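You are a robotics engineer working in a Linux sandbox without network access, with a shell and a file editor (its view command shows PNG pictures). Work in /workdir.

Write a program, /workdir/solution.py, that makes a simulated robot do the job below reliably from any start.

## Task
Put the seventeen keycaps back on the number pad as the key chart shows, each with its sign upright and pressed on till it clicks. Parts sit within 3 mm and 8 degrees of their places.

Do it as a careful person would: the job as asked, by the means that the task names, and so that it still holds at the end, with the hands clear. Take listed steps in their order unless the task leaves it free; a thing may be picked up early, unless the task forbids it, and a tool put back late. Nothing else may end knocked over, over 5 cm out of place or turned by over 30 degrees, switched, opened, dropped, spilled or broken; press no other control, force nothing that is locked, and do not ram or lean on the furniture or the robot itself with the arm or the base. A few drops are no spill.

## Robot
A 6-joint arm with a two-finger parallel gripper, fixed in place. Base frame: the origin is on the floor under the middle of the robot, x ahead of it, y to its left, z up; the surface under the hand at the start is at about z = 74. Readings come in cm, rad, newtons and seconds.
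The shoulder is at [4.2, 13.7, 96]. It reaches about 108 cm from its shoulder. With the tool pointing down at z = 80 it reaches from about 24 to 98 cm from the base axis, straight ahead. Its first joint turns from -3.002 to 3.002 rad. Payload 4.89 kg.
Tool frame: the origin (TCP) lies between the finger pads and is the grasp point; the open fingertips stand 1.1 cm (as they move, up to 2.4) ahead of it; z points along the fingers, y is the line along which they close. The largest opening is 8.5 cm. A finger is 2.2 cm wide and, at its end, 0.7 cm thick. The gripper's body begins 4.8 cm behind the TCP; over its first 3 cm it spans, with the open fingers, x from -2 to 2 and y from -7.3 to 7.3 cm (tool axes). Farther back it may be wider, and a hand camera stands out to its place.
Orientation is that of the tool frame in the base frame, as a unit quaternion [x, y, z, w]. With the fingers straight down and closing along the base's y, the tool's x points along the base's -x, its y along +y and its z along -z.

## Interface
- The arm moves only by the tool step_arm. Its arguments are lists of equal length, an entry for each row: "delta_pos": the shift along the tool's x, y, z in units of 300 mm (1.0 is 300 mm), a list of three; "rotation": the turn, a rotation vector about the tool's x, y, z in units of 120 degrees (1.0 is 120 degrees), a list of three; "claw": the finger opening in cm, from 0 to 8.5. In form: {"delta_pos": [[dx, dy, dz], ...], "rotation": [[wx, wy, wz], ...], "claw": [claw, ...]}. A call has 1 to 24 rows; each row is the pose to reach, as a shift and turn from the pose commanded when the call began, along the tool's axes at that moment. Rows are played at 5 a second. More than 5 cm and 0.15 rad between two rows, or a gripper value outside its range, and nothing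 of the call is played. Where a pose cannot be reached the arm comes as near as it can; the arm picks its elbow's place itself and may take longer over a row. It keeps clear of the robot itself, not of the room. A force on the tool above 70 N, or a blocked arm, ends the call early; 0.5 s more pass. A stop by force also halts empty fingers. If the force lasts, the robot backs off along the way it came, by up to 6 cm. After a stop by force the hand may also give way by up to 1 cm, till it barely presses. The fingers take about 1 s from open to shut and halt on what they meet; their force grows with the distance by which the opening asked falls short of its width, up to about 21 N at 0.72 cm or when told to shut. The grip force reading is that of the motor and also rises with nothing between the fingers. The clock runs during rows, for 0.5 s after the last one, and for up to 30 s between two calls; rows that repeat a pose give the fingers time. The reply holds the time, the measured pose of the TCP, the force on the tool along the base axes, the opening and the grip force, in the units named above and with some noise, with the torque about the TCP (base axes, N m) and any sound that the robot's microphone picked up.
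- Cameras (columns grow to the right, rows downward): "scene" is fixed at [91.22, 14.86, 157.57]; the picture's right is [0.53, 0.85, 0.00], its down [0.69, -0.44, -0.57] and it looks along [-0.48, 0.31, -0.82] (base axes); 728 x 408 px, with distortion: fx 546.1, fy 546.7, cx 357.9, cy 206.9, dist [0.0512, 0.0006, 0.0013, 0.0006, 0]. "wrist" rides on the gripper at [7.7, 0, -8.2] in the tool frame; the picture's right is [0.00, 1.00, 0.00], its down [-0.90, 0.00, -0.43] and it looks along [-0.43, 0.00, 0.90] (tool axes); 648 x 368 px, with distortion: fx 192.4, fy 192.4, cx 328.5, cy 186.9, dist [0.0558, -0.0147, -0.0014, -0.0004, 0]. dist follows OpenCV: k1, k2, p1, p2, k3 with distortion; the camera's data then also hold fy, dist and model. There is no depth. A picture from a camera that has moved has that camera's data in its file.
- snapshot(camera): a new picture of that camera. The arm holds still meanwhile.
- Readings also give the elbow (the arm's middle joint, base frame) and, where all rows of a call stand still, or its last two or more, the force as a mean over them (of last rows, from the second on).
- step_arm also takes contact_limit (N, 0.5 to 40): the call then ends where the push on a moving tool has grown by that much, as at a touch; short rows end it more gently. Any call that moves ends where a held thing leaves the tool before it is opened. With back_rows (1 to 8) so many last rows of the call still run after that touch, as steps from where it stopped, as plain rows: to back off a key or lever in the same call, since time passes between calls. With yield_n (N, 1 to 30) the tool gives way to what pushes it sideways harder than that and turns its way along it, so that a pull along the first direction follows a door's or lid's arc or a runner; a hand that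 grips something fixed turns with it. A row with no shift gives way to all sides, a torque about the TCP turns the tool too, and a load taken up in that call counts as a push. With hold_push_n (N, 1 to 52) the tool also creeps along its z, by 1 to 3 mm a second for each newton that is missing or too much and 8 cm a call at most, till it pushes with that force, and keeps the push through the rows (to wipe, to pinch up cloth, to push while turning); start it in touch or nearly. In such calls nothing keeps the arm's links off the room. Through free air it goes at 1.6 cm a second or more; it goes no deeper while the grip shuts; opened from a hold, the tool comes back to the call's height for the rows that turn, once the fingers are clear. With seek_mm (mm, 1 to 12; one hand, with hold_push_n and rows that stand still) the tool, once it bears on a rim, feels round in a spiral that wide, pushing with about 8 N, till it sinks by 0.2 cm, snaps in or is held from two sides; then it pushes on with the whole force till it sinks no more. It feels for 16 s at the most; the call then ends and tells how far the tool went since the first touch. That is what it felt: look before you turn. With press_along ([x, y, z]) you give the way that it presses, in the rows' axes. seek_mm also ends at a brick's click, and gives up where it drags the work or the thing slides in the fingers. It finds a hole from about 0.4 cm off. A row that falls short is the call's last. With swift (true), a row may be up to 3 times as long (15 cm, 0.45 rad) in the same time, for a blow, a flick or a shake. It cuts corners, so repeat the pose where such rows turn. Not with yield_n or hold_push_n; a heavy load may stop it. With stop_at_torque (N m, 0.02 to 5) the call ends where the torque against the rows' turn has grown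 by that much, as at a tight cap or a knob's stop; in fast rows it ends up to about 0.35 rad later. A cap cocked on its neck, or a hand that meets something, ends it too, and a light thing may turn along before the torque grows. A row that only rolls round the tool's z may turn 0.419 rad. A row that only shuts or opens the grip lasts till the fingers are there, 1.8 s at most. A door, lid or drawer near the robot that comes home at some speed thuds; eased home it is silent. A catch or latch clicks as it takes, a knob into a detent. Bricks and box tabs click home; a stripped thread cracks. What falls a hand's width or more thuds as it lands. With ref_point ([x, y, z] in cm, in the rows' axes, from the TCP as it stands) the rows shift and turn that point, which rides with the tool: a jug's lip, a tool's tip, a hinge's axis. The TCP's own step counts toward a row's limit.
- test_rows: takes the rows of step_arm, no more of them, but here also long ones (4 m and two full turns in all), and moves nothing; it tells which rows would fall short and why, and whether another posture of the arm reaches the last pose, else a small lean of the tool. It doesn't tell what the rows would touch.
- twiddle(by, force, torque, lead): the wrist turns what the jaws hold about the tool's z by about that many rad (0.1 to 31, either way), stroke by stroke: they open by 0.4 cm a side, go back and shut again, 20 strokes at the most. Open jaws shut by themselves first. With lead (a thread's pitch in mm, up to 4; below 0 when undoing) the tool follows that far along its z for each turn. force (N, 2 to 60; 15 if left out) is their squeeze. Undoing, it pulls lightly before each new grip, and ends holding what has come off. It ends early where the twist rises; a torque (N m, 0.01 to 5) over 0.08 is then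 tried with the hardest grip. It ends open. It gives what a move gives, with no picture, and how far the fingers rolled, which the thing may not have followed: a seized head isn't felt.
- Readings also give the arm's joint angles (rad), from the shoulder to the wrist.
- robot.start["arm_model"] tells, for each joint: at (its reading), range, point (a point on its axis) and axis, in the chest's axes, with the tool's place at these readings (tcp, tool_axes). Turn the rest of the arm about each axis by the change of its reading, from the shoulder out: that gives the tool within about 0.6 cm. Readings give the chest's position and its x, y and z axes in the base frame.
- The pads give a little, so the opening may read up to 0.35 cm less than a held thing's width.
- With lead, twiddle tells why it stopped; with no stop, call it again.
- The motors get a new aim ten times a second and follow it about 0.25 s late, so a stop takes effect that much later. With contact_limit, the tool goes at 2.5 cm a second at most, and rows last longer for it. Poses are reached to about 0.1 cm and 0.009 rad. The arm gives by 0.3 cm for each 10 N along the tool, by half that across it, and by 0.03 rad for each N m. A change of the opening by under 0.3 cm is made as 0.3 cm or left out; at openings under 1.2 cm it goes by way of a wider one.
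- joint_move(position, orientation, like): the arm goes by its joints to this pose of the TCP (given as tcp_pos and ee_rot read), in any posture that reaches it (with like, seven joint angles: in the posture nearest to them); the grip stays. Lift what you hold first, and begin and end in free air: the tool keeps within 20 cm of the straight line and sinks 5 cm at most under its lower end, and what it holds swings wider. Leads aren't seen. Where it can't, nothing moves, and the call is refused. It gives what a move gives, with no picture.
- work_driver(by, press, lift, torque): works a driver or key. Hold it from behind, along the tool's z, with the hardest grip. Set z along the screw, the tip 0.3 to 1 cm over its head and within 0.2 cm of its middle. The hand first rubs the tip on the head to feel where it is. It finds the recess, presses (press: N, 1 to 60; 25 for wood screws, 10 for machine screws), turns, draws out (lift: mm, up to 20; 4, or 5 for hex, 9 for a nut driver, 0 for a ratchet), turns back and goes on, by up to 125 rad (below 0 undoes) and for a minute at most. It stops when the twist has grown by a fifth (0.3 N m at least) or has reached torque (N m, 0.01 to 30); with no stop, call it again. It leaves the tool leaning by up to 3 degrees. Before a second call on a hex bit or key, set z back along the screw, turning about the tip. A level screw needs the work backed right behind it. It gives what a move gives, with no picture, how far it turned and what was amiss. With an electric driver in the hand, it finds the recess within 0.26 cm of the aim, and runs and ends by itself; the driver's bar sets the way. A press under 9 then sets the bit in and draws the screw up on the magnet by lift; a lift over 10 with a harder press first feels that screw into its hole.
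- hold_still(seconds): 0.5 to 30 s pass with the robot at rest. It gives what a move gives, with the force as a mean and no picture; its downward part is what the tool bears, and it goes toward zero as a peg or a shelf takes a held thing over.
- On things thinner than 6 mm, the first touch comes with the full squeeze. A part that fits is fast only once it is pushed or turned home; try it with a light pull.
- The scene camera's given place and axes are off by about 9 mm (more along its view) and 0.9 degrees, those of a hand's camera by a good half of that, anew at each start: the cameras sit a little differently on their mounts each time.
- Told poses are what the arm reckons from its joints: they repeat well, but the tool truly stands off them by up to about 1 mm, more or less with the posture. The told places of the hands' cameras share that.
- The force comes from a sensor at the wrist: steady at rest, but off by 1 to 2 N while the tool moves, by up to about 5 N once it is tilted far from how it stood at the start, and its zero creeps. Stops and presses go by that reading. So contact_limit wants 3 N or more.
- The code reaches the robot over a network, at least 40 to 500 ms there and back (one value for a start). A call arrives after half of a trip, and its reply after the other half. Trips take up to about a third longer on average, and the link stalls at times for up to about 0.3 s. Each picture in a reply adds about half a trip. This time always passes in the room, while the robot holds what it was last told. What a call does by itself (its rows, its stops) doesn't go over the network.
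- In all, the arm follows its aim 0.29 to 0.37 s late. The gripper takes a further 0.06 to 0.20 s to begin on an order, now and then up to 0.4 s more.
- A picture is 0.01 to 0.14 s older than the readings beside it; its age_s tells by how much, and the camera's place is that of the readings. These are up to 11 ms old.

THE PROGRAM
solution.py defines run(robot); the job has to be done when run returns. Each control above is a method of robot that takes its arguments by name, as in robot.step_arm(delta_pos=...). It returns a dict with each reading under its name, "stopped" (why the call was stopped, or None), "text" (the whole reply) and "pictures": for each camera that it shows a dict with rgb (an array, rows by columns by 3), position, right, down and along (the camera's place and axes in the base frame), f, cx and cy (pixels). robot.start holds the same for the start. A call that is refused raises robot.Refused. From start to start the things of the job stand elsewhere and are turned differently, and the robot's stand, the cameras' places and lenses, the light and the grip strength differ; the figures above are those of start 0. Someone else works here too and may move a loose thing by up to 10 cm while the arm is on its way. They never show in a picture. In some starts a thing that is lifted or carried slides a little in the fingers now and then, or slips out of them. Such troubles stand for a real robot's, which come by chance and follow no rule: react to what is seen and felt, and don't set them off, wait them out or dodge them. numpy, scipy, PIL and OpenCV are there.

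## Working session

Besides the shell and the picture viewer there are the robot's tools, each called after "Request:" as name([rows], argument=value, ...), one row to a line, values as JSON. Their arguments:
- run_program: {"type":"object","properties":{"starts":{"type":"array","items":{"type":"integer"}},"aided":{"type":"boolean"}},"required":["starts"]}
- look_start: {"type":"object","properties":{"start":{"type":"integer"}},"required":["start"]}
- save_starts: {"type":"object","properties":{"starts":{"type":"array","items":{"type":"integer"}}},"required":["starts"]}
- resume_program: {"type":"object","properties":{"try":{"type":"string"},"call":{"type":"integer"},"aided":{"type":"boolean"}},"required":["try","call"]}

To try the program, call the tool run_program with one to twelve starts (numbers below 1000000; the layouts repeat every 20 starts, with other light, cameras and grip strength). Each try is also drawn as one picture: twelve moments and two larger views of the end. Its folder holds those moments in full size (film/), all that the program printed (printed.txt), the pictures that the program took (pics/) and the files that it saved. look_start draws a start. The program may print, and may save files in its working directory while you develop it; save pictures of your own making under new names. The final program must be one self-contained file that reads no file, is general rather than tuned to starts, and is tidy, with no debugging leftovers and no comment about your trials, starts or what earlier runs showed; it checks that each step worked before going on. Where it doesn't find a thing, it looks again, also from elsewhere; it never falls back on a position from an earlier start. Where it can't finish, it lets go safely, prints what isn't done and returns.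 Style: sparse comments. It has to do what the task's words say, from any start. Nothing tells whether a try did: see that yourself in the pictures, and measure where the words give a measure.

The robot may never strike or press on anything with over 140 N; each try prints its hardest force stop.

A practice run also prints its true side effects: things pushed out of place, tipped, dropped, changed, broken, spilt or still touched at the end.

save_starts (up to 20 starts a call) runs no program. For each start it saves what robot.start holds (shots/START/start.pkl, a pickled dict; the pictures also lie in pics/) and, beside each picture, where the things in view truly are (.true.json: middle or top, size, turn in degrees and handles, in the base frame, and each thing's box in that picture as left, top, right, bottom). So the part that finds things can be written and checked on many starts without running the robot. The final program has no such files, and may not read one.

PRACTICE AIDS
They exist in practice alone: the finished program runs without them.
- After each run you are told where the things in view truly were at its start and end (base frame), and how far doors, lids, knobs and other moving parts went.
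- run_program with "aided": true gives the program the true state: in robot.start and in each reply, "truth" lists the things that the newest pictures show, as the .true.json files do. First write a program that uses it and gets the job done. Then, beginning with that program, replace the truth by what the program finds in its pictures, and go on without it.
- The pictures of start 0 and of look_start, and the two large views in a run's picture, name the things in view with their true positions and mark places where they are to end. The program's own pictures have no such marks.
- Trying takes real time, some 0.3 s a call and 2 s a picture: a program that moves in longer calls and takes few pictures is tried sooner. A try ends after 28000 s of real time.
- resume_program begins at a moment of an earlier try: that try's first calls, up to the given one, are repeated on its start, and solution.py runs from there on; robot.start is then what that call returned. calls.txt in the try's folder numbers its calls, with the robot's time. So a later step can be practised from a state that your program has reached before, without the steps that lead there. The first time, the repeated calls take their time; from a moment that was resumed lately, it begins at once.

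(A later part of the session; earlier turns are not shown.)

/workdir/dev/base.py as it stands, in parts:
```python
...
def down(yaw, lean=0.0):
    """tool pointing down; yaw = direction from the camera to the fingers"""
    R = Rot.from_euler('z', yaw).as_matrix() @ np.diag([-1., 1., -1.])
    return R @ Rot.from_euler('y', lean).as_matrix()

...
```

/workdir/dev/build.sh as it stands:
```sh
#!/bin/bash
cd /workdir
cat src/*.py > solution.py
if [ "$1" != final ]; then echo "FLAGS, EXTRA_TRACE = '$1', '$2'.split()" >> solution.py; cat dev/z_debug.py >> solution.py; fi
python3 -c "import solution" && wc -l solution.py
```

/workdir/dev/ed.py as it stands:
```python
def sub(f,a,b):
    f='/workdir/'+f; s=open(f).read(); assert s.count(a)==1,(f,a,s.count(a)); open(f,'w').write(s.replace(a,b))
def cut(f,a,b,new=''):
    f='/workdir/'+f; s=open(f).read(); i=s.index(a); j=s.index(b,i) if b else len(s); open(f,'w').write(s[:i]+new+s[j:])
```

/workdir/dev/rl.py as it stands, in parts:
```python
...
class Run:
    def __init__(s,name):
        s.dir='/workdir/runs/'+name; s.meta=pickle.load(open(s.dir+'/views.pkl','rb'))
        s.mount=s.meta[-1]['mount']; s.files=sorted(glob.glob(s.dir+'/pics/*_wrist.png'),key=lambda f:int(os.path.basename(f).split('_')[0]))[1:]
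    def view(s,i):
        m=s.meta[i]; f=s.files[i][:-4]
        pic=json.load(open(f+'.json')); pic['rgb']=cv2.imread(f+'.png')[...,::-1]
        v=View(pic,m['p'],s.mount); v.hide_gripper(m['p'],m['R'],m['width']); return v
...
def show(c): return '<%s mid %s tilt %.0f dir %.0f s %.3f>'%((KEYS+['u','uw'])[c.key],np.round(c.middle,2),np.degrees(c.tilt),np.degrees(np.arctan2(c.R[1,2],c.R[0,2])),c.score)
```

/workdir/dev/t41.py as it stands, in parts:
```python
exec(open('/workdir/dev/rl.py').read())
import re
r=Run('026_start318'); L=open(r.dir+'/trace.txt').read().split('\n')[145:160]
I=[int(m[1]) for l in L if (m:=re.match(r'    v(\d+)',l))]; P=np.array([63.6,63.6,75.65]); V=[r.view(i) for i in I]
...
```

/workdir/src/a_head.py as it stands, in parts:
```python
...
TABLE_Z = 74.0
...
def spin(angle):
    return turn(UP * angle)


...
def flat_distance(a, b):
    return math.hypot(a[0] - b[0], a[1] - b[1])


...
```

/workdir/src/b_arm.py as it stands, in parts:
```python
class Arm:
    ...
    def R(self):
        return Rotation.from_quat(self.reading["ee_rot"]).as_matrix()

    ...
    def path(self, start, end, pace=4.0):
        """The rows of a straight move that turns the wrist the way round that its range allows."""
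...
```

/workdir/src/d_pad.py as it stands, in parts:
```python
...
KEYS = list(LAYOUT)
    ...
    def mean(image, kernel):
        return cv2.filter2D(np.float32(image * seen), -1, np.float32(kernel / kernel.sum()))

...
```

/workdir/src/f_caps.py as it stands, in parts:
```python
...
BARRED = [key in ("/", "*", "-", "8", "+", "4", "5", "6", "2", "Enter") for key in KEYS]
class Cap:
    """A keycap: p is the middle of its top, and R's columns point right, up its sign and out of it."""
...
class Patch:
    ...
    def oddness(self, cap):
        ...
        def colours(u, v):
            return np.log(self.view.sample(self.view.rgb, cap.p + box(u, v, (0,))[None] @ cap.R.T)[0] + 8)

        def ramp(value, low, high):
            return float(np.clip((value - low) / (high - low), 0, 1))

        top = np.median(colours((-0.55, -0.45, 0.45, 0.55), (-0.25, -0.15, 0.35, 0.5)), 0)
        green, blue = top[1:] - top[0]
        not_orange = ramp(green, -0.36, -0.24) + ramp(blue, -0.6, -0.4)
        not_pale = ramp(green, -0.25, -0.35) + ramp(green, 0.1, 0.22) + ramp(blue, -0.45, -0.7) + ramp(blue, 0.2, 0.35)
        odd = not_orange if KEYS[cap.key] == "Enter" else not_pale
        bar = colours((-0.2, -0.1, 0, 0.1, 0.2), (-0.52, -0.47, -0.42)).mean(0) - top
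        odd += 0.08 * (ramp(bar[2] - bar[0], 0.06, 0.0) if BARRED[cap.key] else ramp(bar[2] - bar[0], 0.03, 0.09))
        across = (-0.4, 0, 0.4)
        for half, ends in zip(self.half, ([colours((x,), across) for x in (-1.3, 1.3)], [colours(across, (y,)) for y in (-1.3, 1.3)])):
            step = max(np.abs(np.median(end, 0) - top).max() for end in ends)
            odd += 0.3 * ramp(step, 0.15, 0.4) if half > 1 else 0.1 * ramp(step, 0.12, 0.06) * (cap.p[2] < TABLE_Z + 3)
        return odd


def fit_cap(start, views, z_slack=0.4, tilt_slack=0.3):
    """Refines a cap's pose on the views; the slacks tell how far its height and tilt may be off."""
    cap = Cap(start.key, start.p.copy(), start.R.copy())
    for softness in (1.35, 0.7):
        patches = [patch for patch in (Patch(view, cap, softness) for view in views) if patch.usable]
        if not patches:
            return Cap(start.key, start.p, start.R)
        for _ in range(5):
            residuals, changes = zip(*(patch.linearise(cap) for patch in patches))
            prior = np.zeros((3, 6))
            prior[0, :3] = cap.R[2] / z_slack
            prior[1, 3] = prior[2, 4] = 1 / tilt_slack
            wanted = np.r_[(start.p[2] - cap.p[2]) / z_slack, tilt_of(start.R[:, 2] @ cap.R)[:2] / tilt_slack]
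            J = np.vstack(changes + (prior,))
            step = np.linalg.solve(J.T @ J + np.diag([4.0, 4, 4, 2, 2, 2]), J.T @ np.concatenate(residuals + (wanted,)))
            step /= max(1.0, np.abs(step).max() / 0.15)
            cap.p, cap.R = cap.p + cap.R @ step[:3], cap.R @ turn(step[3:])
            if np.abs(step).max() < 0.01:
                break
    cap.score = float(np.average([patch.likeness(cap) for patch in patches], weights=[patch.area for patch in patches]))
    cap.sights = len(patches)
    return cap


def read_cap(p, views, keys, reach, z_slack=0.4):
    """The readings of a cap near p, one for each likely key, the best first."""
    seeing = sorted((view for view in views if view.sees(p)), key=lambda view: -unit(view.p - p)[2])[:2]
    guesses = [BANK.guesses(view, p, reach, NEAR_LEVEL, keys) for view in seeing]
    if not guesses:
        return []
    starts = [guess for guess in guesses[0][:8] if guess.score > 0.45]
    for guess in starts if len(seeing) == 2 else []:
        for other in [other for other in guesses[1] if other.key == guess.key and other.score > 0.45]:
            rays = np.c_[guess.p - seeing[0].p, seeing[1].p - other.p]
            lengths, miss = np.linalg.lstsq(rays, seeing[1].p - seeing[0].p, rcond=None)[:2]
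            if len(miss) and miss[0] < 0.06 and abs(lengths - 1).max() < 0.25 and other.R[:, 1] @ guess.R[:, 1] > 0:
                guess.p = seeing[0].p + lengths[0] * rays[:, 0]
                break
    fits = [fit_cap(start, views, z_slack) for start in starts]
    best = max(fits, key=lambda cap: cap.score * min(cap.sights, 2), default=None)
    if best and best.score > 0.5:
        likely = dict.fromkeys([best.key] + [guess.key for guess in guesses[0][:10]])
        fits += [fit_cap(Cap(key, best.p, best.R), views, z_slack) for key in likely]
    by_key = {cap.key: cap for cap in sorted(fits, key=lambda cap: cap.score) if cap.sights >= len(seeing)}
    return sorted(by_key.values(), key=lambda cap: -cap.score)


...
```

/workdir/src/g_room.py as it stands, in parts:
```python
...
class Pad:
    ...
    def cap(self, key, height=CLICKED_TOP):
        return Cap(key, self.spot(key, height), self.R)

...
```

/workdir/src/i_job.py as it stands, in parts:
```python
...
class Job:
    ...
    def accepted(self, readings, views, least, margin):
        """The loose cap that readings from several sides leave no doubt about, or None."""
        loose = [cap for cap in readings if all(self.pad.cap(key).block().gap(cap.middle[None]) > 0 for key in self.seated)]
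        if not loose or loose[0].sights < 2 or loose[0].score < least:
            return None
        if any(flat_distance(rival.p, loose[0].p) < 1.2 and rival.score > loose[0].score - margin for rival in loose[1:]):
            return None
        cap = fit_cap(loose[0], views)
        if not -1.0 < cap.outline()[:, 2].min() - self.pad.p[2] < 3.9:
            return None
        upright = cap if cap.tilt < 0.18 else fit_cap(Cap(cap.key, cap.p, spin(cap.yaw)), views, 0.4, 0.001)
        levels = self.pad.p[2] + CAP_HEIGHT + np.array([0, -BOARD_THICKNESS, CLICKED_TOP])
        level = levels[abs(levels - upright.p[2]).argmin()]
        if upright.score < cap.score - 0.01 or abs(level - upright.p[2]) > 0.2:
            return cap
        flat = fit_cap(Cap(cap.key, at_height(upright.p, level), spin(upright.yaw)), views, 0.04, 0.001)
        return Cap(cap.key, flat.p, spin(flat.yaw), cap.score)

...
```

```bash
cd /workdir && cat > dev/t42.py <<'EOF'
exec(open('/workdir/dev/rl.py').read())
import re
C=[]
for d in sorted(glob.glob('/workdir/runs/0[12][689]_start*')):
    if not os.path.exists(d+'/views.pkl') or '016' in d: continue
    V=[]
    for l in open(d+'/trace.txt'):
        if l.startswith('  examine  '): V=[]
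        if m:=re.match(r'    v(\d+) ',l): V.append(int(m[1]))
        if (m:=re.match(r'  examine-> <(.*?) \[(.*?)\] tilt (\S+) .* s (\S+)/',l)) and V: C.append((os.path.basename(d),list(V),KEYS.index(m[1]),np.array(m[2].split(),float),float(m[4])))
C=[c for i,c in enumerate(C) if c[4]<0.86 or i%8==0]; runs={}; D=[]
for d,I,key,p,s in C:
    r=runs.get(d) or Run(d); runs[d]=r
    cs=read_cap(p,[r.view(i) for i in I],range(17),1.3)
    own=next((c for c in cs if c.key==key),None); riv=max([c.score for c in cs if c.key!=key and flat_distance(c.p,p)<1.7],default=0)
    D.append((key,s,own.score if own else -9,riv))
    if cs[0].key!=key or own.score<s-0.03 or own.score-riv<0.1: print(d,I,KEYS[key],s,[show(c) for c in cs[:2]])
D=np.array(D); E=D[:,0]==14; print(len(D),'enter',np.sort(D[E,2])[:8],np.median(D[E,2]-D[E,1]),'others',np.percentile((D[:,2]-D[:,1])[~E],[1,5,50,95]))
EOF
python3 - <<'EOF'
exec(open('/workdir/dev/ed.py').read())
cut('src/f_caps.py','''        def ramp(value, low, high):''','''

def fit_cap''','''        def ramp(value, low, high):
            return np.clip((value - low) / (high - low), 0, 1)

        samples = colours((-0.55, -0.45, 0.45, 0.55), (-0.25, -0.15, 0.35, 0.5))
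        top, (green, blue) = np.median(samples, 0), (samples[:, 1:] - samples[:, :1]).T
        bar = colours((-0.2, -0.1, 0, 0.1, 0.2), (-0.52, -0.47, -0.42)).mean(0) - top
        odd = 0.08 * (ramp(bar[2] - bar[0], 0.06, 0.0) if BARRED[cap.key] else ramp(bar[2] - bar[0], 0.03, 0.09))
        if KEYS[cap.key] == "Enter":
            return odd + np.median(ramp(green, -0.36, -0.24) + ramp(blue, -0.6, -0.4))
        odd += np.median(ramp(green, -0.25, -0.35) + ramp(green, 0.1, 0.22) + ramp(blue, -0.45, -0.7) + ramp(blue, 0.2, 0.35))
        across = (-0.4, 0, 0.4)
        for half, ends in zip(self.half, ([colours((x,), across) for x in (-1.3, 1.3)], [colours(across, (y,)) for y in (-1.3, 1.3)])):
            step = max(np.abs(np.median(end, 0) - top).max() for end in ends)
            odd += 0.3 * ramp(step, 0.15, 0.4) if half > 1 else 0.1 * ramp(step, 0.12, 0.06) * (cap.p[2] < TABLE_Z + 3)
        return odd
''')
sub('src/i_job.py','flat_distance(rival.p, loose[0].p) < 1.2','flat_distance(rival.p, loose[0].p) < 1.6')
EOF
time python3 dev/t42.py
```

```text
018_start102 [49, 50] + 0.72 ['<+ mid [59.67 64.08 75.  ] tilt 5 dir -172 s 0.723>', '<* mid [59.63 64.   74.96] tilt 15 dir 95 s 0.654>']
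018_start109 [85, 86] 9 0.91 ['<9 mid [ 3.43 76.17 75.05] tilt 3 dir 34 s 0.915>', '<6 mid [ 3.05 76.37 75.06] tilt 2 dir -85 s 0.820>']
018_start118 [93, 94] Num Lock 0.7 ['<Num Lock mid [31.45 57.13 75.97] tilt 17 dir -72 s 0.573>', '<- mid [31.5  56.99 75.9 ] tilt 7 dir -78 s 0.247>']
018_start119 [64, 65] 9 0.87 ['<9 mid [25.62 52.99 74.97] tilt 3 dir 85 s 0.868>', '<6 mid [25.17 52.94 74.98] tilt 3 dir -13 s 0.786>']
019_start200 [42, 43] 9 0.76 ['<9 mid [36.25 54.52 74.99] tilt 4 dir 67 s 0.763>', '<6 mid [35.74 54.55 75.02] tilt 10 dir -18 s 0.700>']
019_start203 [30, 31] 8 0.79 ['<8 mid [42.13 69.2  75.04] tilt 3 dir -135 s 0.789>', '<6 mid [42.1  69.2  75.03] tilt 1 dir -111 s 0.702>']
019_start210 [98, 99] 8 0.77 ['<8 mid [63.91 57.81 75.  ] tilt 4 dir 175 s 0.773>', '<6 mid [63.92 57.79 75.03] tilt 6 dir 154 s 0.682>']
026_start314 [39, 40] 6 0.84 ['<6 mid [54.19 44.8  74.92] tilt 2 dir -105 s 0.837>', '<9 mid [54.21 45.18 74.92] tilt 2 dir 95 s 0.761>']
026_start318 [31, 32] Num Lock 0.66 ['<Enter mid [63.45 63.88 75.06] tilt 1 dir -86 s 0.892>', '<Num Lock mid [63.89 62.58 75.18] tilt 34 dir 171 s -1.341>']
026_start318 [49, 50] 9 0.75 ['<6 mid [66.58 45.99 74.93] tilt 29 dir -88 s 0.947>', '<5 mid [66.58 46.01 74.94] tilt 31 dir -87 s 0.798>']
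143 enter [0.776 0.826 0.83  0.833 0.84  0.851 0.862 0.868] 0.08129111063638317 others [-0.111 -0.004 -0.     0.005]
real	2m40.457s
user	3m10.441s
sys	0m1.842s
```

```bash
cd /workdir && python3 dev/brief.py 026/318; n=$(grep -n "v49 call" runs/026_start318/trace.txt | cut -d: -f1); sed -n $((n-3)),$((n+32))p runs/026_start318/trace.txt | cut -c1-250 | grep -v "^    c"
```

```text
145 En e:Num Lock@64,63 t0 G !pick
296 6 e:9@67,45 t28 G(-0.45,0.75,0.0) set_do
426 0 e:0@43,69 t0 G !pad_stays follow DONE
put_on  10
  examine  <6 [66.48 45.73 75.39] tilt 29 yaw -177.0 s 0.89/1>
    v49 call 236
    v50 call 238
    read_cap-> [<9 [66.62 45.33 75.23] tilt 28 yaw 3.6 s 0.75/2> <8 [66.62 45.33 75.22] tilt 33 yaw 3.5 s 0.66/2> <6 [66.63 45.34 75.22] tilt 29 yaw 4.0 s 0.58/2>] <- [66.48 45.73 75.39] [v49 v50]
  examine-> <9 [66.63 45.33 75.23] tilt 28 yaw 3.8 s 0.75/2>
  choose_grasp-> <G 9 w 2.80 lean -0.45 bite 0.75 shift 0.0 land [-0.450 0.000]> <-  <9 [66.63 45.33 75.23] tilt 28 yaw 3.8 s 0.75/2>
  v51 call 240
  pick  <9 [66.63 45.33 75.23] tilt 28 yaw 3.8 s 0.75/2> <G 9 w 2.80 lean -0.45 bite 0.75 shift 0.0 land [-0.450 0.000]>
  pick-> True
  set_down  [[63.43 54.83 74.47] [63.68 52.83 74.47] [46.18 52.83 74.47]]
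put_on  6
  examine  <9 [63.71 52.82 75.7 ] tilt 0 yaw 3.7 s 0.88/0>
    v52 call 253
    v53 call 255
    read_cap-> [<6 [63.7  53.11 75.61] tilt 4 yaw -175.3 s 0.91/2> <8 [63.71 53.11 75.61] tilt 4 yaw -175.1 s 0.78/2> <9 [63.77 52.68 75.59] tilt 2 yaw 5.9 s 0.68/2>] <- [63.71 52.82 75.7 ] [v52 v53]
  examine-> <6 [63.7  53.11 75.61] tilt 0 yaw -175.6 s 0.90/0>
  choose_grasp-> <G 6 w 2.80 lean 0.00 bite 0.40 shift 0.0 land [0.000 0.000]> <-  <6 [63.7  53.11 75.61] tilt 0 yaw -175.6 s 0.90/0>
  pick  <6 [63.7  53.11 75.61] tilt 0 yaw -175.6 s 0.90/0> <G 6 w 2.80 lean 0.00 bite 0.40 shift 0.0 land [0.000 0.000]>
  pick-> True
  place 
    v54 call 262
```

```bash
cd /workdir && python3 - <<'EOF'
exec(open('/workdir/dev/ed.py').read())
sub('src/f_caps.py','''        fits += [fit_cap(Cap(key, best.p, best.R), views, z_slack) for key in likely]
''','''        # A sign stands off the middle of its cap, and may as well be another one upside down.
        poses = [(best.p, best.R), (best.p + 0.42 * best.R[:, 1], best.R @ spin(math.pi))][:len(seeing)]
        fits += [fit_cap(Cap(key, *pose), views, z_slack) for key in likely for pose in poses]
''')
EOF
cat > dev/t43.py <<'EOF'
exec(open('/workdir/dev/rl.py').read())
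r=Run('026_start318'); V=[r.view(i) for i in (49,50)]
miss=[k for k in range(17) if k not in r.meta[49]['seated']]
t=time.time(); print([show(c) for c in read_cap(np.array([66.48,45.73,75.39]),V,miss,1.3)[:3]],time.time()-t)
EOF
python3 dev/t43.py; time python3 dev/t42.py
```

```text
['<6 mid [66.58 45.99 74.93] tilt 29 dir -88 s 0.946>', '<8 mid [66.6  45.99 74.93] tilt 30 dir -90 s 0.785>', '<9 mid [66.6  45.6  74.73] tilt 28 dir -85 s 0.749>'] 1.222870111465454
018_start102 [49, 50] + 0.72 ['<+ mid [59.67 64.08 75.  ] tilt 5 dir -172 s 0.723>', '<* mid [59.63 64.   74.96] tilt 15 dir 95 s 0.654>']
018_start109 [85, 86] 9 0.91 ['<9 mid [ 3.43 76.17 75.05] tilt 3 dir 34 s 0.915>', '<6 mid [ 3.05 76.37 75.06] tilt 2 dir -76 s 0.820>']
018_start118 [93, 94] Num Lock 0.7 ['<Num Lock mid [31.45 57.13 75.97] tilt 17 dir -72 s 0.573>', '<- mid [31.5  56.99 75.9 ] tilt 7 dir -78 s 0.247>']
018_start119 [64, 65] 9 0.87 ['<9 mid [25.62 52.99 74.97] tilt 3 dir 85 s 0.868>', '<6 mid [25.17 52.94 74.98] tilt 3 dir -14 s 0.786>']
019_start200 [42, 43] 9 0.76 ['<9 mid [36.25 54.52 74.99] tilt 4 dir 67 s 0.763>', '<6 mid [35.75 54.54 75.02] tilt 9 dir -14 s 0.702>']
019_start203 [30, 31] 8 0.79 ['<8 mid [42.13 69.2  75.04] tilt 3 dir -135 s 0.789>', '<6 mid [42.1  69.2  75.03] tilt 1 dir -111 s 0.702>']
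019_start210 [98, 99] 8 0.77 ['<8 mid [63.91 57.81 75.  ] tilt 4 dir 175 s 0.773>', '<6 mid [63.92 57.79 75.03] tilt 6 dir 154 s 0.682>']
026_start314 [39, 40] 6 0.84 ['<6 mid [54.19 44.8  74.92] tilt 2 dir -105 s 0.837>', '<9 mid [54.21 45.18 74.92] tilt 2 dir 95 s 0.761>']
026_start318 [31, 32] Num Lock 0.66 ['<Enter mid [63.45 63.88 75.06] tilt 1 dir -86 s 0.892>', '<Num Lock mid [63.89 62.58 75.18] tilt 34 dir 171 s -1.341>']
026_start318 [49, 50] 9 0.75 ['<6 mid [66.58 45.99 74.93] tilt 29 dir -88 s 0.947>', '<5 mid [66.58 46.01 74.94] tilt 31 dir -87 s 0.798>']
143 enter [0.776 0.826 0.83  0.833 0.84  0.851 0.862 0.868] 0.08129111063638317 others [-0.111 -0.004 -0.     0.005]
real	2m32.291s
user	2m59.914s
sys	0m1.102s
```

```bash
cd /workdir && dev/build.sh dev
```

```text
1687 solution.py
```

Request:
run_program(starts=[400,405,407,408,410,413,415,416,418,412,409,417], aided=false)

```text
start 400: the program ran to its end; ended at 1198 s after 573 calls; force stops 0; side effects: none; picture: runs/027_start400/film.png
truly, at the start (base frame, cm): lock keycap middle [34.7, 49.0, 75.1], turned -38.0 degrees; slash keycap middle [27.2, 49.6, 74.9], turned 119.0 degrees; star keycap middle [73.4, 51.0, 74.6], turned -139.0 degrees; minus keycap middle [39.6, 49.4, 75.1], turned 113.0 degrees; seven keycap middle [19.4, 47.3, 74.6], turned 26.0 degrees; eight keycap middle [64.4, 58.3, 75.1], turned 177.0 degrees; nine keycap middle [36.2, 54.6, 75.1], turned 94.0 degrees; four keycap middle [80.2, 52.1, 74.6], turned -118.0 degrees; five keycap middle [35.8, 44.8, 75.1], turned -2.0 degrees; six keycap middle [68.1, 48.0, 75.1], turned -33.0 degrees; one keycap middle [59.9, 40.8, 74.9], turned 77.0 degrees; two keycap middle [48.3, 41.8, 75.1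], turned -47.0 degrees; three keycap middle [35.0, 40.6, 74.9], turned -89.0 degrees; plus keycap middle [41.8, 60.5, 75.1], turned 59.0 degrees; enter keycap middle [56.2, 64.8, 75.1], turned -174.0 degrees; zero keycap middle [72.3, 62.9, 75.0], turned 84.0 degrees
truly, at the end (base frame, cm): lock keycap middle [47.2, 54.6, 77.2], turned 0.0 degrees; slash keycap middle [49.1, 54.6, 77.2], turned 0.0 degrees; star keycap middle [51.0, 54.6, 77.2], turned 6.0 degrees; minus keycap middle [52.9, 54.6, 77.2], turned -1.0 degrees; seven keycap middle [47.2, 52.7, 77.2], turned 0.0 degrees; eight keycap middle [49.1, 52.7, 77.2], turned 0.0 degrees; nine keycap middle [51.0, 52.7, 77.2], turned 0.0 degrees; four keycap middle [47.2, 50.8, 77.2], turned 1.0 degrees; five keycap middle [49.1, 50.8, 77.2], turned 0.0 degrees; six keycap middle [51.0, 50.8, 77.2], turned 1.0 degrees; one keycap middle [47.2, 48.9, 77.2], turned 0.0 degrees; two keycap middle [49.1, 48.9, 77.2], turned 0.0 degrees; three keycap middle [51.0, 48.9, 77.2], turned 1.0 degrees; plus keycap middle [52.9, 51.8, 77.2], turned 0.0 degrees; enter keycap middle [52.9, 47.9, 77.2], turned 0.0 degrees; zero keycap middle [48.1, 47.0, 77.2], turned 0.0 degrees
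All seventeen keycaps are on the pad and pressed home.
dev: t 1198 real 1597 calls 573 pics 112 {'put_on': 27, 'pick': 21, 'set_down': 4, 'search_near': 0, 'circle': 0, 'follow_pad': 0, 'survey': 1} drops 0 slips 0

start 405: the program ran to its end; ended at 1141 s after 550 calls; force stops 0; side effects: none; picture: runs/027_start405/film.png
truly, at the start (base frame, cm): lock keycap middle [40.8, 48.1, 75.1], turned -131.0 degrees; slash keycap middle [26.6, 46.8, 74.6], turned 57.0 degrees; star keycap middle [78.6, 42.3, 74.6], turned 128.0 degrees; minus keycap middle [32.2, 49.4, 75.1], turned -176.0 degrees; seven keycap middle [27.6, 38.4, 74.6], turned 81.0 degrees; eight keycap middle [60.3, 65.7, 75.0], turned -157.0 degrees; nine keycap middle [48.9, 61.1, 75.1], turned 109.0 degrees; four keycap middle [68.4, 35.2, 74.6], turned 114.0 degrees; five keycap middle [39.3, 42.5, 75.1], turned -78.0 degrees; six keycap middle [64.2, 48.7, 75.1], turned 123.0 degrees; one keycap middle [50.7, 40.4, 74.9], turned -160.0 degrees; two keycap middle [63.4, 44.5, 75.1], turned -136.0 degrees; three keycap middle [44.3, 42.3, 75.1], turned 90.0 degrees; plus keycap middle [44.0, 61.1, 75.1], turned -120.0 degrees; enter keycap middle [58.4, 52.3, 75.1], turned 26.0 degrees; zero keycap middle [55.3, 60.7, 75.1], turned 12.0 degrees
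truly, at the end (base frame, cm): lock keycap middle [47.2, 54.6, 77.2], turned 0.0 degrees; slash keycap middle [49.1, 54.6, 77.2], turned -1.0 degrees; star keycap middle [51.0, 54.6, 77.2], turned 1.0 degrees; minus keycap middle [52.9, 54.6, 77.2], turned 0.0 degrees; seven keycap middle [47.2, 52.7, 77.2], turned 1.0 degrees; eight keycap middle [49.1, 52.7, 77.2], turned 0.0 degrees; nine keycap middle [51.0, 52.7, 77.2], turned 0.0 degrees; four keycap middle [47.2, 50.8, 77.2], turned -1.0 degrees; five keycap middle [49.1, 50.8, 77.2], turned 0.0 degrees; six keycap middle [51.0, 50.8, 77.2], turned 0.0 degrees; one keycap middle [47.2, 48.9, 77.2], turned 1.0 degrees; two keycap middle [49.1, 48.9, 77.2], turned 0.0 degrees; three keycap middle [51.0, 48.9, 77.2], turned 0.0 degrees; plus keycap middle [52.9, 51.8, 77.2], turned 0.0 degrees; enter keycap middle [52.9, 48.0, 77.2], turned 0.0 degrees; zero keycap middle [48.1, 47.0, 77.2], turned 0.0 degrees
All seventeen keycaps are on the pad and pressed home.
dev: t 1141 real 1506 calls 550 pics 104 {'put_on': 21, 'pick': 20, 'set_down': 3, 'search_near': 0, 'circle': 2, 'follow_pad': 0, 'survey': 1} drops 0 slips 0

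start 407: the program ran to its end; ended at 1238 s after 575 calls; force stops 0; side effects: none; picture: runs/027_start407/film.png
truly, at the start (base frame, cm): lock keycap middle [31.0, 47.3, 75.1], turned 110.0 degrees; slash keycap middle [13.3, 48.6, 74.6], turned -47.0 degrees; star keycap middle [65.2, 48.5, 75.1], turned -34.0 degrees; minus keycap middle [41.4, 39.8, 74.6], turned 135.0 degrees; seven keycap middle [25.8, 50.0, 75.1], turned -6.0 degrees; eight keycap middle [60.1, 61.9, 75.1], turned -37.0 degrees; nine keycap middle [52.6, 61.7, 75.1], turned 161.0 degrees; four keycap middle [66.2, 35.7, 74.6], turned 98.0 degrees; five keycap middle [31.6, 40.5, 74.9], turned 148.0 degrees; six keycap middle [52.3, 50.0, 75.1], turned -10.0 degrees; one keycap middle [56.9, 40.4, 74.9], turned 138.0 degrees; two keycap middle [36.3, 40.6, 74.9], turned 110.0 degrees; three keycap middle [53.0, 44.8, 75.1], turned -111.0 degrees; plus keycap middle [25.5, 64.2, 75.1], turned -15.0 degrees; enter keycap middle [48.3, 61.0, 75.1], turned -45.0 degrees; zero keycap middle [34.4, 64.9, 75.1], turned 152.0 degrees
truly, at the end (base frame, cm): lock keycap middle [42.2, 54.6, 77.2], turned 0.0 degrees; slash keycap middle [44.1, 54.6, 77.2], turned 1.0 degrees; star keycap middle [46.0, 54.6, 77.2], turned 0.0 degrees; minus keycap middle [47.9, 54.6, 77.2], turned 0.0 degrees; seven keycap middle [42.2, 52.7, 77.2], turned 0.0 degrees; eight keycap middle [44.1, 52.7, 77.2], turned 0.0 degrees; nine keycap middle [46.0, 52.7, 77.2], turned 2.0 degrees; four keycap middle [42.2, 50.8, 77.2], turned 0.0 degrees; five keycap middle [44.1, 50.8, 77.2], turned 0.0 degrees; six keycap middle [46.0, 50.8, 77.2], turned 0.0 degrees; one keycap middle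 [42.2, 48.9, 77.2], turned 0.0 degrees; two keycap middle [44.1, 48.9, 77.2], turned 0.0 degrees; three keycap middle [46.0, 48.9, 77.2], turned 0.0 degrees; plus keycap middle [47.9, 51.8, 77.2], turned 0.0 degrees; enter keycap middle [47.9, 48.0, 77.2], turned 0.0 degrees; zero keycap middle [43.1, 47.0, 77.2], turned 0.0 degrees
All seventeen keycaps are on the pad and pressed home.
dev: t 1238 real 1627 calls 575 pics 111 {'put_on': 23, 'pick': 21, 'set_down': 3, 'search_near': 1, 'circle': 2, 'follow_pad': 0, 'survey': 1} drops 0 slips 0

start 408: the program ran to its end; ended at 1066 s after 544 calls; force stops 0; side effects: none; picture: runs/027_start408/film.png
truly, at the start (base frame, cm): lock keycap middle [31.5, 44.8, 74.6], turned -86.0 degrees; slash keycap middle [17.9, 42.4, 74.6], turned 17.0 degrees; star keycap middle [65.7, 41.9, 74.6], turned 146.0 degrees; minus keycap middle [53.5, 44.9, 74.6], turned 105.0 degrees; seven keycap middle [24.6, 46.0, 75.0], turned -16.0 degrees; eight keycap middle [52.2, 62.7, 75.1], turned -153.0 degrees; nine keycap middle [40.2, 66.1, 75.1], turned 60.0 degrees; four keycap middle [74.4, 58.4, 74.6], turned -15.0 degrees; five keycap middle [28.2, 49.6, 75.1], turned 75.0 degrees; six keycap middle [68.2, 62.2, 74.6], turned 169.0 degrees; one keycap middle [54.3, 53.2, 75.1], turned -33.0 degrees; two keycap middle [43.0, 47.1, 75.1], turned -29.0 degrees; three keycap middle [36.6, 55.0, 75.1], turned 27.0 degrees; plus keycap middle [25.1, 61.6, 75.1], turned -13.0 degrees; enter keycap middle [31.4, 56.7, 75.1], turned -56.0 degrees; zero keycap middle [30.8, 68.0, 75.1], turned -100.0 degrees
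truly, at the end (base frame, cm): lock keycap middle [42.2, 59.6, 77.2], turned 0.0 degrees; slash keycap middle [44.1, 59.6, 77.2], turned 0.0 degrees; star keycap middle [46.0, 59.6, 77.2], turned 1.0 degrees; minus keycap middle [47.9, 59.6, 77.2], turned 0.0 degrees; seven keycap middle [42.2, 57.7, 77.2], turned -2.0 degrees; eight keycap middle [44.1, 57.7, 77.2], turned -1.0 degrees; nine keycap middle [46.0, 57.7, 77.2], turned 0.0 degrees; four keycap middle [42.2, 55.8, 77.2], turned -1.0 degrees; five keycap middle [44.1, 55.8, 77.2], turned 1.0 degrees; six keycap middle [46.0, 55.8, 77.2], turned 0.0 degrees; one keycap middle [42.2, 53.9, 77.2], turned -1.0 degrees; two keycap middle [44.1, 53.9, 77.2], turned 1.0 degrees; three keycap middle [46.0, 53.9, 77.2], turned 1.0 degrees; plus keycap middle [47.9, 56.8, 77.2], turned 1.0 degrees; enter keycap middle [47.9, 53.0, 77.2], turned 0.0 degrees; zero keycap middle [43.1, 52.0, 77.2], turned 0.0 degrees
All seventeen keycaps are on the pad and pressed home.
dev: t 1066 real 1444 calls 544 pics 103 {'put_on': 20, 'pick': 18, 'set_down': 1, 'search_near': 1, 'circle': 2, 'follow_pad': 0, 'survey': 1} drops 0 slips 0

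start 410: the program ran to its end; ended at 1452 s after 691 calls; force stops 0; side effects: none; picture: runs/027_start410/film.png
truly, at the start (base frame, cm): lock keycap middle [37.5, 50.8, 74.9], turned 4.0 degrees; slash keycap middle [30.8, 44.1, 74.6], turned 78.0 degrees; star keycap middle [74.4, 48.9, 74.6], turned -157.0 degrees; minus keycap middle [66.2, 55.3, 75.1], turned 101.0 degrees; seven keycap middle [35.0, 55.4, 75.1], turned -166.0 degrees; eight keycap middle [75.5, 71.7, 75.1], turned 146.0 degrees; nine keycap middle [34.6, 71.8, 75.1], turned -87.0 degrees; four keycap middle [78.0, 60.7, 74.6], turned -4.0 degrees; five keycap middle [50.1, 50.7, 74.9], turned 6.0 degrees; six keycap middle [43.3, 49.9, 74.6], turned -120.0 degrees; one keycap middle [55.5, 52.6, 75.1], turned -169.0 degrees; two keycap middle [45.8, 60.0, 75.1], turned 2.0 degrees; three keycap middle [46.9, 54.4, 75.1], turned -173.0 degrees; plus keycap middle [39.6, 64.4, 75.1], turned -106.0 degrees; enter keycap middle [67.5, 64.0, 75.1], turned -131.0 degrees; zero keycap middle [46.4, 70.6, 75.1], turned -45.0 degrees
truly, at the end (base frame, cm): lock keycap middle [52.2, 64.6, 77.2], turned 1.0 degrees; slash keycap middle [54.1, 64.6, 77.2], turned 0.0 degrees; star keycap middle [56.0, 64.6, 77.2], turned -3.0 degrees; minus keycap middle [57.9, 64.6, 77.2], turned -1.0 degrees; seven keycap middle [52.2, 62.7, 77.2], turned -1.0 degrees; eight keycap middle [54.1, 62.7, 77.2], turned 0.0 degrees; nine keycap middle [56.0, 62.7, 77.2], turned -1.0 degrees; four keycap middle [52.2, 60.8, 77.2], turned 0.0 degrees; five keycap middle [54.1, 60.8, 77.2], turned 1.0 degrees; six keycap middle [56.0, 60.8, 77.2], turned 0.0 degrees; one keycap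 middle [52.2, 58.9, 77.2], turned 1.0 degrees; two keycap middle [54.1, 58.9, 77.2], turned 0.0 degrees; three keycap middle [56.0, 58.9, 77.2], turned 0.0 degrees; plus keycap middle [57.9, 61.8, 77.2], turned 0.0 degrees; enter keycap middle [57.9, 57.9, 77.2], turned 0.0 degrees; zero keycap middle [53.1, 57.0, 77.2], turned 0.0 degrees
All seventeen keycaps are on the pad and pressed home.
dev: t 1452 real 1931 calls 691 pics 138 {'put_on': 26, 'pick': 25, 'set_down': 5, 'search_near': 3, 'circle': 5, 'follow_pad': 1, 'survey': 1} drops 0 slips 3

start 413: the program ran to its end; ended at 1303 s after 594 calls; force stops 0; side effects: none; picture: runs/027_start413/film.png
truly, at the start (base frame, cm): lock keycap middle [51.0, 54.7, 75.1], turned -104.0 degrees; slash keycap middle [30.2, 42.7, 74.6], turned -61.0 degrees; star keycap middle [87.1, 59.9, 74.6], turned 1.0 degrees; minus keycap middle [63.9, 40.9, 74.6], turned 16.0 degrees; seven keycap middle [39.3, 45.0, 74.6], turned -174.0 degrees; eight keycap middle [48.6, 69.8, 75.1], turned -85.0 degrees; nine keycap middle [59.7, 66.3, 75.1], turned 92.0 degrees; four keycap middle [83.4, 48.4, 74.6], turned 34.0 degrees; five keycap middle [46.0, 45.0, 74.6], turned -115.0 degrees; six keycap middle [78.1, 46.8, 75.1], turned -27.0 degrees; one keycap middle [51.4, 50.2, 75.1], turned -42.0 degrees; two keycap middle [56.7, 46.7, 75.1], turned -48.0 degrees; three keycap middle [51.7, 45.5, 74.9], turned 141.0 degrees; plus keycap middle [47.0, 65.3, 75.1], turned -95.0 degrees; enter keycap middle [72.3, 61.4, 75.1], turned -145.0 degrees; zero keycap middle [78.8, 61.9, 75.1], turned 25.0 degrees
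truly, at the end (base frame, cm): lock keycap middle [57.2, 59.6, 77.2], turned -2.0 degrees; slash keycap middle [59.1, 59.6, 77.2], turned 0.0 degrees; star keycap middle [61.0, 59.6, 77.2], turned -1.0 degrees; minus keycap middle [62.9, 59.6, 77.2], turned -2.0 degrees; seven keycap middle [57.2, 57.7, 77.2], turned -2.0 degrees; eight keycap middle [59.1, 57.7, 77.2], turned 1.0 degrees; nine keycap middle [61.0, 57.7, 77.2], turned 0.0 degrees; four keycap middle [57.2, 55.8, 77.2], turned 0.0 degrees; five keycap middle [59.1, 55.8, 77.2], turned 0.0 degrees; six keycap middle [61.0, 55.8, 77.2], turned 1.0 degrees; one keycap middle [57.2, 53.9, 77.2], turned 2.0 degrees; two keycap middle [59.1, 53.9, 77.2], turned 0.0 degrees; three keycap middle [61.0, 53.9, 77.2], turned 0.0 degrees; plus keycap middle [62.9, 56.8, 77.2], turned 0.0 degrees; enter keycap middle [62.9, 53.0, 77.2], turned -1.0 degrees; zero keycap middle [58.1, 52.0, 77.2], turned 1.0 degrees
All seventeen keycaps are on the pad and pressed home.
dev: t 1303 real 1777 calls 594 pics 112 {'put_on': 22, 'pick': 21, 'set_down': 3, 'search_near': 1, 'circle': 3, 'follow_pad': 0, 'survey': 1} drops 0 slips 0

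start 415: the program ran to its end; ended at 1026 s after 520 calls; force stops 0; side effects: none; picture: runs/027_start415/film.png
truly, at the start (base frame, cm): lock keycap middle [70.0, -5.8, 75.1], turned -93.0 degrees; slash keycap middle [67.4, 9.8, 74.6], turned 119.0 degrees; star keycap middle [75.0, -43.4, 74.6], turned -20.0 degrees; minus keycap middle [70.3, -35.7, 75.1], turned -127.0 degrees; seven keycap middle [62.1, 3.4, 74.6], turned -54.0 degrees; eight keycap middle [79.8, -12.1, 75.1], turned -32.0 degrees; nine keycap middle [83.8, -6.1, 75.1], turned -59.0 degrees; four keycap middle [68.7, -46.4, 74.6], turned 104.0 degrees; five keycap middle [60.6, -9.4, 74.9], turned 57.0 degrees; six keycap middle [62.6, -22.6, 75.1], turned -79.0 degrees; one keycap middle [59.9, -33.5, 74.6], turned 28.0 degrees; two keycap middle [63.1, -37.4, 75.1], turned 93.0 degrees; three keycap middle [61.4, -13.7, 75.1], turned 22.0 degrees; plus keycap middle [78.5, -6.2, 75.1], turned -81.0 degrees; enter keycap middle [80.4, -34.5, 75.1], turned -31.0 degrees; zero keycap middle [76.2, -34.3, 75.1], turned 82.0 degrees
truly, at the end (base frame, cm): lock keycap middle [74.6, -17.2, 77.2], turned -90.0 degrees; slash keycap middle [74.6, -19.1, 77.2], turned -91.0 degrees; star keycap middle [74.6, -21.0, 77.2], turned -91.0 degrees; minus keycap middle [74.6, -22.9, 77.2], turned -90.0 degrees; seven keycap middle [72.7, -17.2, 77.2], turned -90.0 degrees; eight keycap middle [72.7, -19.1, 77.2], turned -90.0 degrees; nine keycap middle [72.7, -21.0, 77.2], turned -90.0 degrees; four keycap middle [70.8, -17.2, 77.2], turned -90.0 degrees; five keycap middle [70.8, -19.1, 77.2], turned -90.0 degrees; six keycap middle [70.8, -21.0, 77.2], turned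 -90.0 degrees; one keycap middle [68.9, -17.2, 77.2], turned -90.0 degrees; two keycap middle [68.9, -19.1, 77.2], turned -91.0 degrees; three keycap middle [68.9, -21.0, 77.2], turned -89.0 degrees; plus keycap middle [71.8, -22.9, 77.2], turned -91.0 degrees; enter keycap middle [68.0, -22.9, 77.2], turned -90.0 degrees; zero keycap middle [67.0, -18.1, 77.2], turned -90.0 degrees
All seventeen keycaps are on the pad and pressed home.
dev: t 1026 real 1479 calls 520 pics 105 {'put_on': 21, 'pick': 19, 'set_down': 1, 'search_near': 1, 'circle': 2, 'follow_pad': 0, 'survey': 1} drops 0 slips 0

start 416: the program ran to its end; ended at 1277 s after 558 calls; force stops 0; side effects: none; picture: runs/027_start416/film.png
truly, at the start (base frame, cm): lock keycap middle [48.6, 51.4, 75.1], turned 125.0 degrees; slash keycap middle [32.0, 48.4, 74.6], turned 61.0 degrees; star keycap middle [73.8, 65.3, 74.6], turned 65.0 degrees; minus keycap middle [65.4, 52.2, 75.1], turned 35.0 degrees; seven keycap middle [19.0, 56.0, 74.6], turned -109.0 degrees; eight keycap middle [63.0, 74.6, 75.1], turned -7.0 degrees; nine keycap middle [54.3, 72.3, 75.1], turned 180.0 degrees; four keycap middle [82.2, 64.3, 74.6], turned 8.0 degrees; five keycap middle [36.5, 53.1, 75.1], turned -57.0 degrees; six keycap middle [40.8, 50.1, 74.8], turned 35.0 degrees; one keycap middle [58.6, 58.6, 75.1], turned -101.0 degrees; two keycap middle [36.1, 60.1, 75.1], turned -161.0 degrees; three keycap middle [40.8, 54.8, 75.1], turned 4.0 degrees; plus keycap middle [40.1, 65.9, 75.1], turned -4.0 degrees; enter keycap middle [50.2, 71.1, 75.1], turned 100.0 degrees; zero keycap middle [36.2, 73.4, 75.1], turned 151.0 degrees
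truly, at the end (base frame, cm): lock keycap middle [47.2, 64.6, 77.2], turned 1.0 degrees; slash keycap middle [49.1, 64.6, 77.2], turned -2.0 degrees; star keycap middle [51.0, 64.6, 77.2], turned 1.0 degrees; minus keycap middle [52.9, 64.6, 77.2], turned 0.0 degrees; seven keycap middle [47.2, 62.7, 77.2], turned 0.0 degrees; eight keycap middle [49.1, 62.7, 77.2], turned 0.0 degrees; nine keycap middle [51.0, 62.7, 77.2], turned 0.0 degrees; four keycap middle [47.2, 60.8, 77.2], turned 1.0 degrees; five keycap middle [49.1, 60.8, 77.2], turned 0.0 degrees; six keycap middle [51.0, 60.8, 77.2], turned -1.0 degrees; one keycap middle [47.2, 58.9, 77.2], turned -1.0 degrees; two keycap middle [49.1, 58.9, 77.2], turned 0.0 degrees; three keycap middle [51.0, 58.9, 77.2], turned 1.0 degrees; plus keycap middle [52.9, 61.8, 77.2], turned 0.0 degrees; enter keycap middle [52.9, 58.0, 77.2], turned -1.0 degrees; zero keycap middle [48.1, 57.0, 77.2], turned 0.0 degrees
All seventeen keycaps are on the pad and pressed home.
dev: t 1277 real 1669 calls 558 pics 100 {'put_on': 21, 'pick': 21, 'set_down': 4, 'search_near': 0, 'circle': 0, 'follow_pad': 0, 'survey': 1} drops 0 slips 0

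start 418: the program ran to its end; ended at 1183 s after 535 calls; force stops 0; side effects: none; picture: runs/027_start418/film.png
truly, at the start (base frame, cm): lock keycap middle [31.7, 56.6, 74.6], turned -71.0 degrees; slash keycap middle [26.4, 46.5, 74.6], turned -23.0 degrees; star keycap middle [82.6, 47.9, 74.6], turned 44.0 degrees; minus keycap middle [42.0, 48.4, 75.1], turned -119.0 degrees; seven keycap middle [32.6, 38.4, 74.6], turned 120.0 degrees; eight keycap middle [37.6, 59.1, 75.1], turned 18.0 degrees; nine keycap middle [35.8, 67.2, 75.1], turned -148.0 degrees; four keycap middle [73.7, 58.1, 75.1], turned -179.0 degrees; five keycap middle [56.3, 46.6, 75.1], turned 117.0 degrees; six keycap middle [66.6, 45.9, 75.0], turned -177.0 degrees; one keycap middle [69.8, 50.5, 75.1], turned 23.0 degrees; two keycap middle [51.5, 46.7, 75.1], turned 166.0 degrees; three keycap middle [46.7, 46.9, 75.1], turned -29.0 degrees; plus keycap middle [48.8, 66.7, 75.1], turned 85.0 degrees; enter keycap middle [63.5, 63.8, 75.1], turned 148.0 degrees; zero keycap middle [42.8, 68.7, 75.1], turned 17.0 degrees
truly, at the end (base frame, cm): lock keycap middle [52.2, 59.6, 77.2], turned 0.0 degrees; slash keycap middle [54.1, 59.6, 77.2], turned 0.0 degrees; star keycap middle [56.0, 59.6, 77.2], turned 0.0 degrees; minus keycap middle [57.9, 59.6, 77.2], turned -1.0 degrees; seven keycap middle [52.2, 57.7, 77.2], turned 0.0 degrees; eight keycap middle [54.1, 57.7, 77.2], turned 0.0 degrees; nine keycap middle [56.0, 57.7, 77.2], turned 0.0 degrees; four keycap middle [52.2, 55.8, 77.2], turned 0.0 degrees; five keycap middle [54.1, 55.8, 77.2], turned -2.0 degrees; six keycap middle [56.0, 55.8, 77.2], turned 0.0 degrees; one keycap middle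 [52.2, 53.9, 77.2], turned 0.0 degrees; two keycap middle [54.1, 53.9, 77.2], turned 0.0 degrees; three keycap middle [56.0, 53.9, 77.2], turned 0.0 degrees; plus keycap middle [57.9, 56.8, 77.2], turned -1.0 degrees; enter keycap middle [57.9, 53.0, 77.2], turned 0.0 degrees; zero keycap middle [53.1, 52.0, 77.2], turned 0.0 degrees
All seventeen keycaps are on the pad and pressed home.
dev: t 1183 real 1606 calls 535 pics 99 {'put_on': 20, 'pick': 19, 'set_down': 2, 'search_near': 0, 'circle': 1, 'follow_pad': 0, 'survey': 1} drops 0 slips 0

start 412: the program ran to its end; ended at 1171 s after 580 calls; force stops 0; side effects: none; picture: runs/027_start412/film.png
truly, at the start (base frame, cm): lock keycap middle [2.9, 65.8, 74.9], turned -101.0 degrees; slash keycap middle [-8.4, 68.7, 74.6], turned 118.0 degrees; star keycap middle [45.1, 71.6, 74.6], turned 26.0 degrees; minus keycap middle [32.4, 75.2, 75.1], turned 104.0 degrees; seven keycap middle [-6.7, 58.4, 74.6], turned 113.0 degrees; eight keycap middle [-5.6, 82.0, 75.1], turned 148.0 degrees; nine keycap middle [19.1, 85.9, 75.1], turned -39.0 degrees; four keycap middle [42.3, 75.8, 74.6], turned -160.0 degrees; five keycap middle [23.4, 71.0, 75.1], turned -78.0 degrees; six keycap middle [37.9, 81.5, 74.8], turned -174.0 degrees; one keycap middle [18.7, 65.1, 74.8], turned 34.0 degrees; two keycap middle [2.7, 75.1, 75.1], turned -116.0 degrees; three keycap middle [27.7, 73.1, 75.1], turned -92.0 degrees; plus keycap middle [-2.5, 89.4, 75.1], turned 82.0 degrees; enter keycap middle [29.8, 88.9, 75.1], turned -148.0 degrees; zero keycap middle [4.3, 85.8, 75.1], turned -136.0 degrees
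truly, at the end (base frame, cm): lock keycap middle [12.2, 79.6, 77.2], turned 0.0 degrees; slash keycap middle [14.1, 79.6, 77.2], turned 1.0 degrees; star keycap middle [16.0, 79.6, 77.2], turned -1.0 degrees; minus keycap middle [17.9, 79.6, 77.2], turned 0.0 degrees; seven keycap middle [12.2, 77.7, 77.2], turned 0.0 degrees; eight keycap middle [14.1, 77.7, 77.2], turned -2.0 degrees; nine keycap middle [16.0, 77.7, 77.2], turned 1.0 degrees; four keycap middle [12.2, 75.8, 77.2], turned 0.0 degrees; five keycap middle [14.1, 75.8, 77.2], turned 0.0 degrees; six keycap middle [16.0, 75.8, 77.2], turned 2.0 degrees; one keycap middle [12.2, 73.9, 77.2], turned -2.0 degrees; two keycap middle [14.1, 73.9, 77.2], turned 0.0 degrees; three keycap middle [16.0, 73.9, 77.2], turned -1.0 degrees; plus keycap middle [17.9, 76.8, 77.2], turned -2.0 degrees; enter keycap middle [17.9, 73.0, 77.2], turned 0.0 degrees; zero keycap middle [13.1, 72.0, 77.2], turned 0.0 degrees
All seventeen keycaps are on the pad and pressed home.
dev: t 1171 real 1578 calls 580 pics 100 {'put_on': 21, 'pick': 21, 'set_down': 4, 'search_near': 0, 'circle': 0, 'follow_pad': 0, 'survey': 1} drops 0 slips 0

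start 409: the program ran to its end; ended at 1409 s after 621 calls; force stops 0; side effects: none; picture: runs/027_start409/film.png
truly, at the start (base frame, cm): lock keycap middle [5.1, 59.9, 74.6], turned -97.0 degrees; slash keycap middle [-3.2, 60.2, 74.6], turned -28.0 degrees; star keycap middle [48.7, 67.1, 74.6], turned -86.0 degrees; minus keycap middle [27.5, 63.7, 75.1], turned -89.0 degrees; seven keycap middle [-8.4, 70.6, 74.6], turned 103.0 degrees; eight keycap middle [14.0, 81.7, 75.1], turned -75.0 degrees; nine keycap middle [3.5, 76.2, 75.1], turned 67.0 degrees; four keycap middle [48.3, 71.8, 74.6], turned 76.0 degrees; five keycap middle [5.8, 64.8, 75.1], turned -2.0 degrees; six keycap middle [35.2, 59.9, 74.6], turned 79.0 degrees; one keycap middle [10.6, 66.0, 75.1], turned 56.0 degrees; two keycap middle [19.0, 60.9, 75.0], turned -67.0 degrees; three keycap middle [10.8, 61.4, 75.1], turned -132.0 degrees; plus keycap middle [29.7, 85.6, 75.0], turned 69.0 degrees; enter keycap middle [41.7, 82.9, 75.1], turned 71.0 degrees; zero keycap middle [23.8, 82.3, 75.1], turned 134.0 degrees
truly, at the end (base frame, cm): lock keycap middle [17.2, 74.6, 77.2], turned 0.0 degrees; slash keycap middle [19.1, 74.6, 77.2], turned -1.0 degrees; star keycap middle [21.0, 74.6, 77.2], turned 0.0 degrees; minus keycap middle [22.9, 74.6, 77.2], turned -1.0 degrees; seven keycap middle [17.2, 72.7, 77.2], turned 0.0 degrees; eight keycap middle [19.1, 72.7, 77.2], turned -1.0 degrees; nine keycap middle [21.0, 72.7, 77.2], turned 4.0 degrees; four keycap middle [17.2, 70.8, 77.2], turned -3.0 degrees; five keycap middle [19.1, 70.8, 77.2], turned 0.0 degrees; six keycap middle [21.0, 70.8, 77.2], turned 1.0 degrees; one keycap middle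 [17.2, 68.9, 77.2], turned 0.0 degrees; two keycap middle [19.1, 68.9, 77.2], turned 1.0 degrees; three keycap middle [21.0, 68.9, 77.2], turned 0.0 degrees; plus keycap middle [22.9, 71.8, 77.2], turned 0.0 degrees; enter keycap middle [22.9, 68.0, 77.2], turned 2.0 degrees; zero keycap middle [18.1, 67.0, 77.2], turned 0.0 degrees
All seventeen keycaps are on the pad and pressed home.
dev: t 1409 real 1853 calls 621 pics 128 {'put_on': 24, 'pick': 23, 'set_down': 4, 'search_near': 2, 'circle': 4, 'follow_pad': 2, 'survey': 1} drops 0 slips 2

start 417: the program ran to its end; ended at 1328 s after 616 calls; force stops 0; side effects: none; picture: runs/027_start417/film.png
truly, at the start (base frame, cm): lock keycap middle [42.2, 45.9, 75.0], turned 29.0 degrees; slash keycap middle [35.2, 36.8, 74.6], turned 62.0 degrees; star keycap middle [75.0, 52.4, 75.1], turned 176.0 degrees; minus keycap middle [68.2, 48.2, 75.1], turned -134.0 degrees; seven keycap middle [25.7, 46.0, 74.6], turned 164.0 degrees; eight keycap middle [68.8, 70.6, 74.9], turned 0.0 degrees; nine keycap middle [75.7, 70.7, 75.0], turned -125.0 degrees; four keycap middle [80.9, 52.3, 74.6], turned 94.0 degrees; five keycap middle [47.5, 53.8, 75.1], turned -83.0 degrees; six keycap middle [56.6, 46.4, 75.1], turned 33.0 degrees; one keycap middle [63.1, 45.0, 74.6], turned 158.0 degrees; two keycap middle [49.3, 45.0, 74.6], turned -42.0 degrees; three keycap middle [40.3, 55.2, 75.1], turned -111.0 degrees; plus keycap middle [70.7, 58.1, 75.1], turned 91.0 degrees; enter keycap middle [69.9, 65.9, 75.1], turned -75.0 degrees; zero keycap middle [52.1, 65.8, 75.1], turned -84.0 degrees
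truly, at the end (base frame, cm): lock keycap middle [52.2, 59.6, 77.2], turned 0.0 degrees; slash keycap middle [54.1, 59.6, 77.2], turned 1.0 degrees; star keycap middle [56.0, 59.6, 77.2], turned 0.0 degrees; minus keycap middle [57.9, 59.6, 77.2], turned 0.0 degrees; seven keycap middle [52.2, 57.7, 77.2], turned 0.0 degrees; eight keycap middle [54.1, 57.7, 77.2], turned 0.0 degrees; nine keycap middle [56.0, 57.7, 77.2], turned 0.0 degrees; four keycap middle [52.2, 55.8, 77.2], turned -2.0 degrees; five keycap middle [54.1, 55.8, 77.2], turned 3.0 degrees; six keycap middle [56.0, 55.8, 77.2], turned 0.0 degrees; one keycap middle [52.2, 53.9, 77.2], turned 1.0 degrees; two keycap middle [54.1, 53.9, 77.2], turned -1.0 degrees; three keycap middle [56.0, 53.9, 77.2], turned 1.0 degrees; plus keycap middle [57.9, 56.8, 77.2], turned 3.0 degrees; enter keycap middle [57.9, 52.9, 77.2], turned 0.0 degrees; zero keycap middle [53.1, 52.0, 77.2], turned 0.0 degrees
All seventeen keycaps are on the pad and pressed home.
dev: t 1328 real 1770 calls 616 pics 122 {'put_on': 23, 'pick': 22, 'set_down': 5, 'search_near': 0, 'circle': 1, 'follow_pad': 0, 'survey': 2} drops 0 slips 0
```

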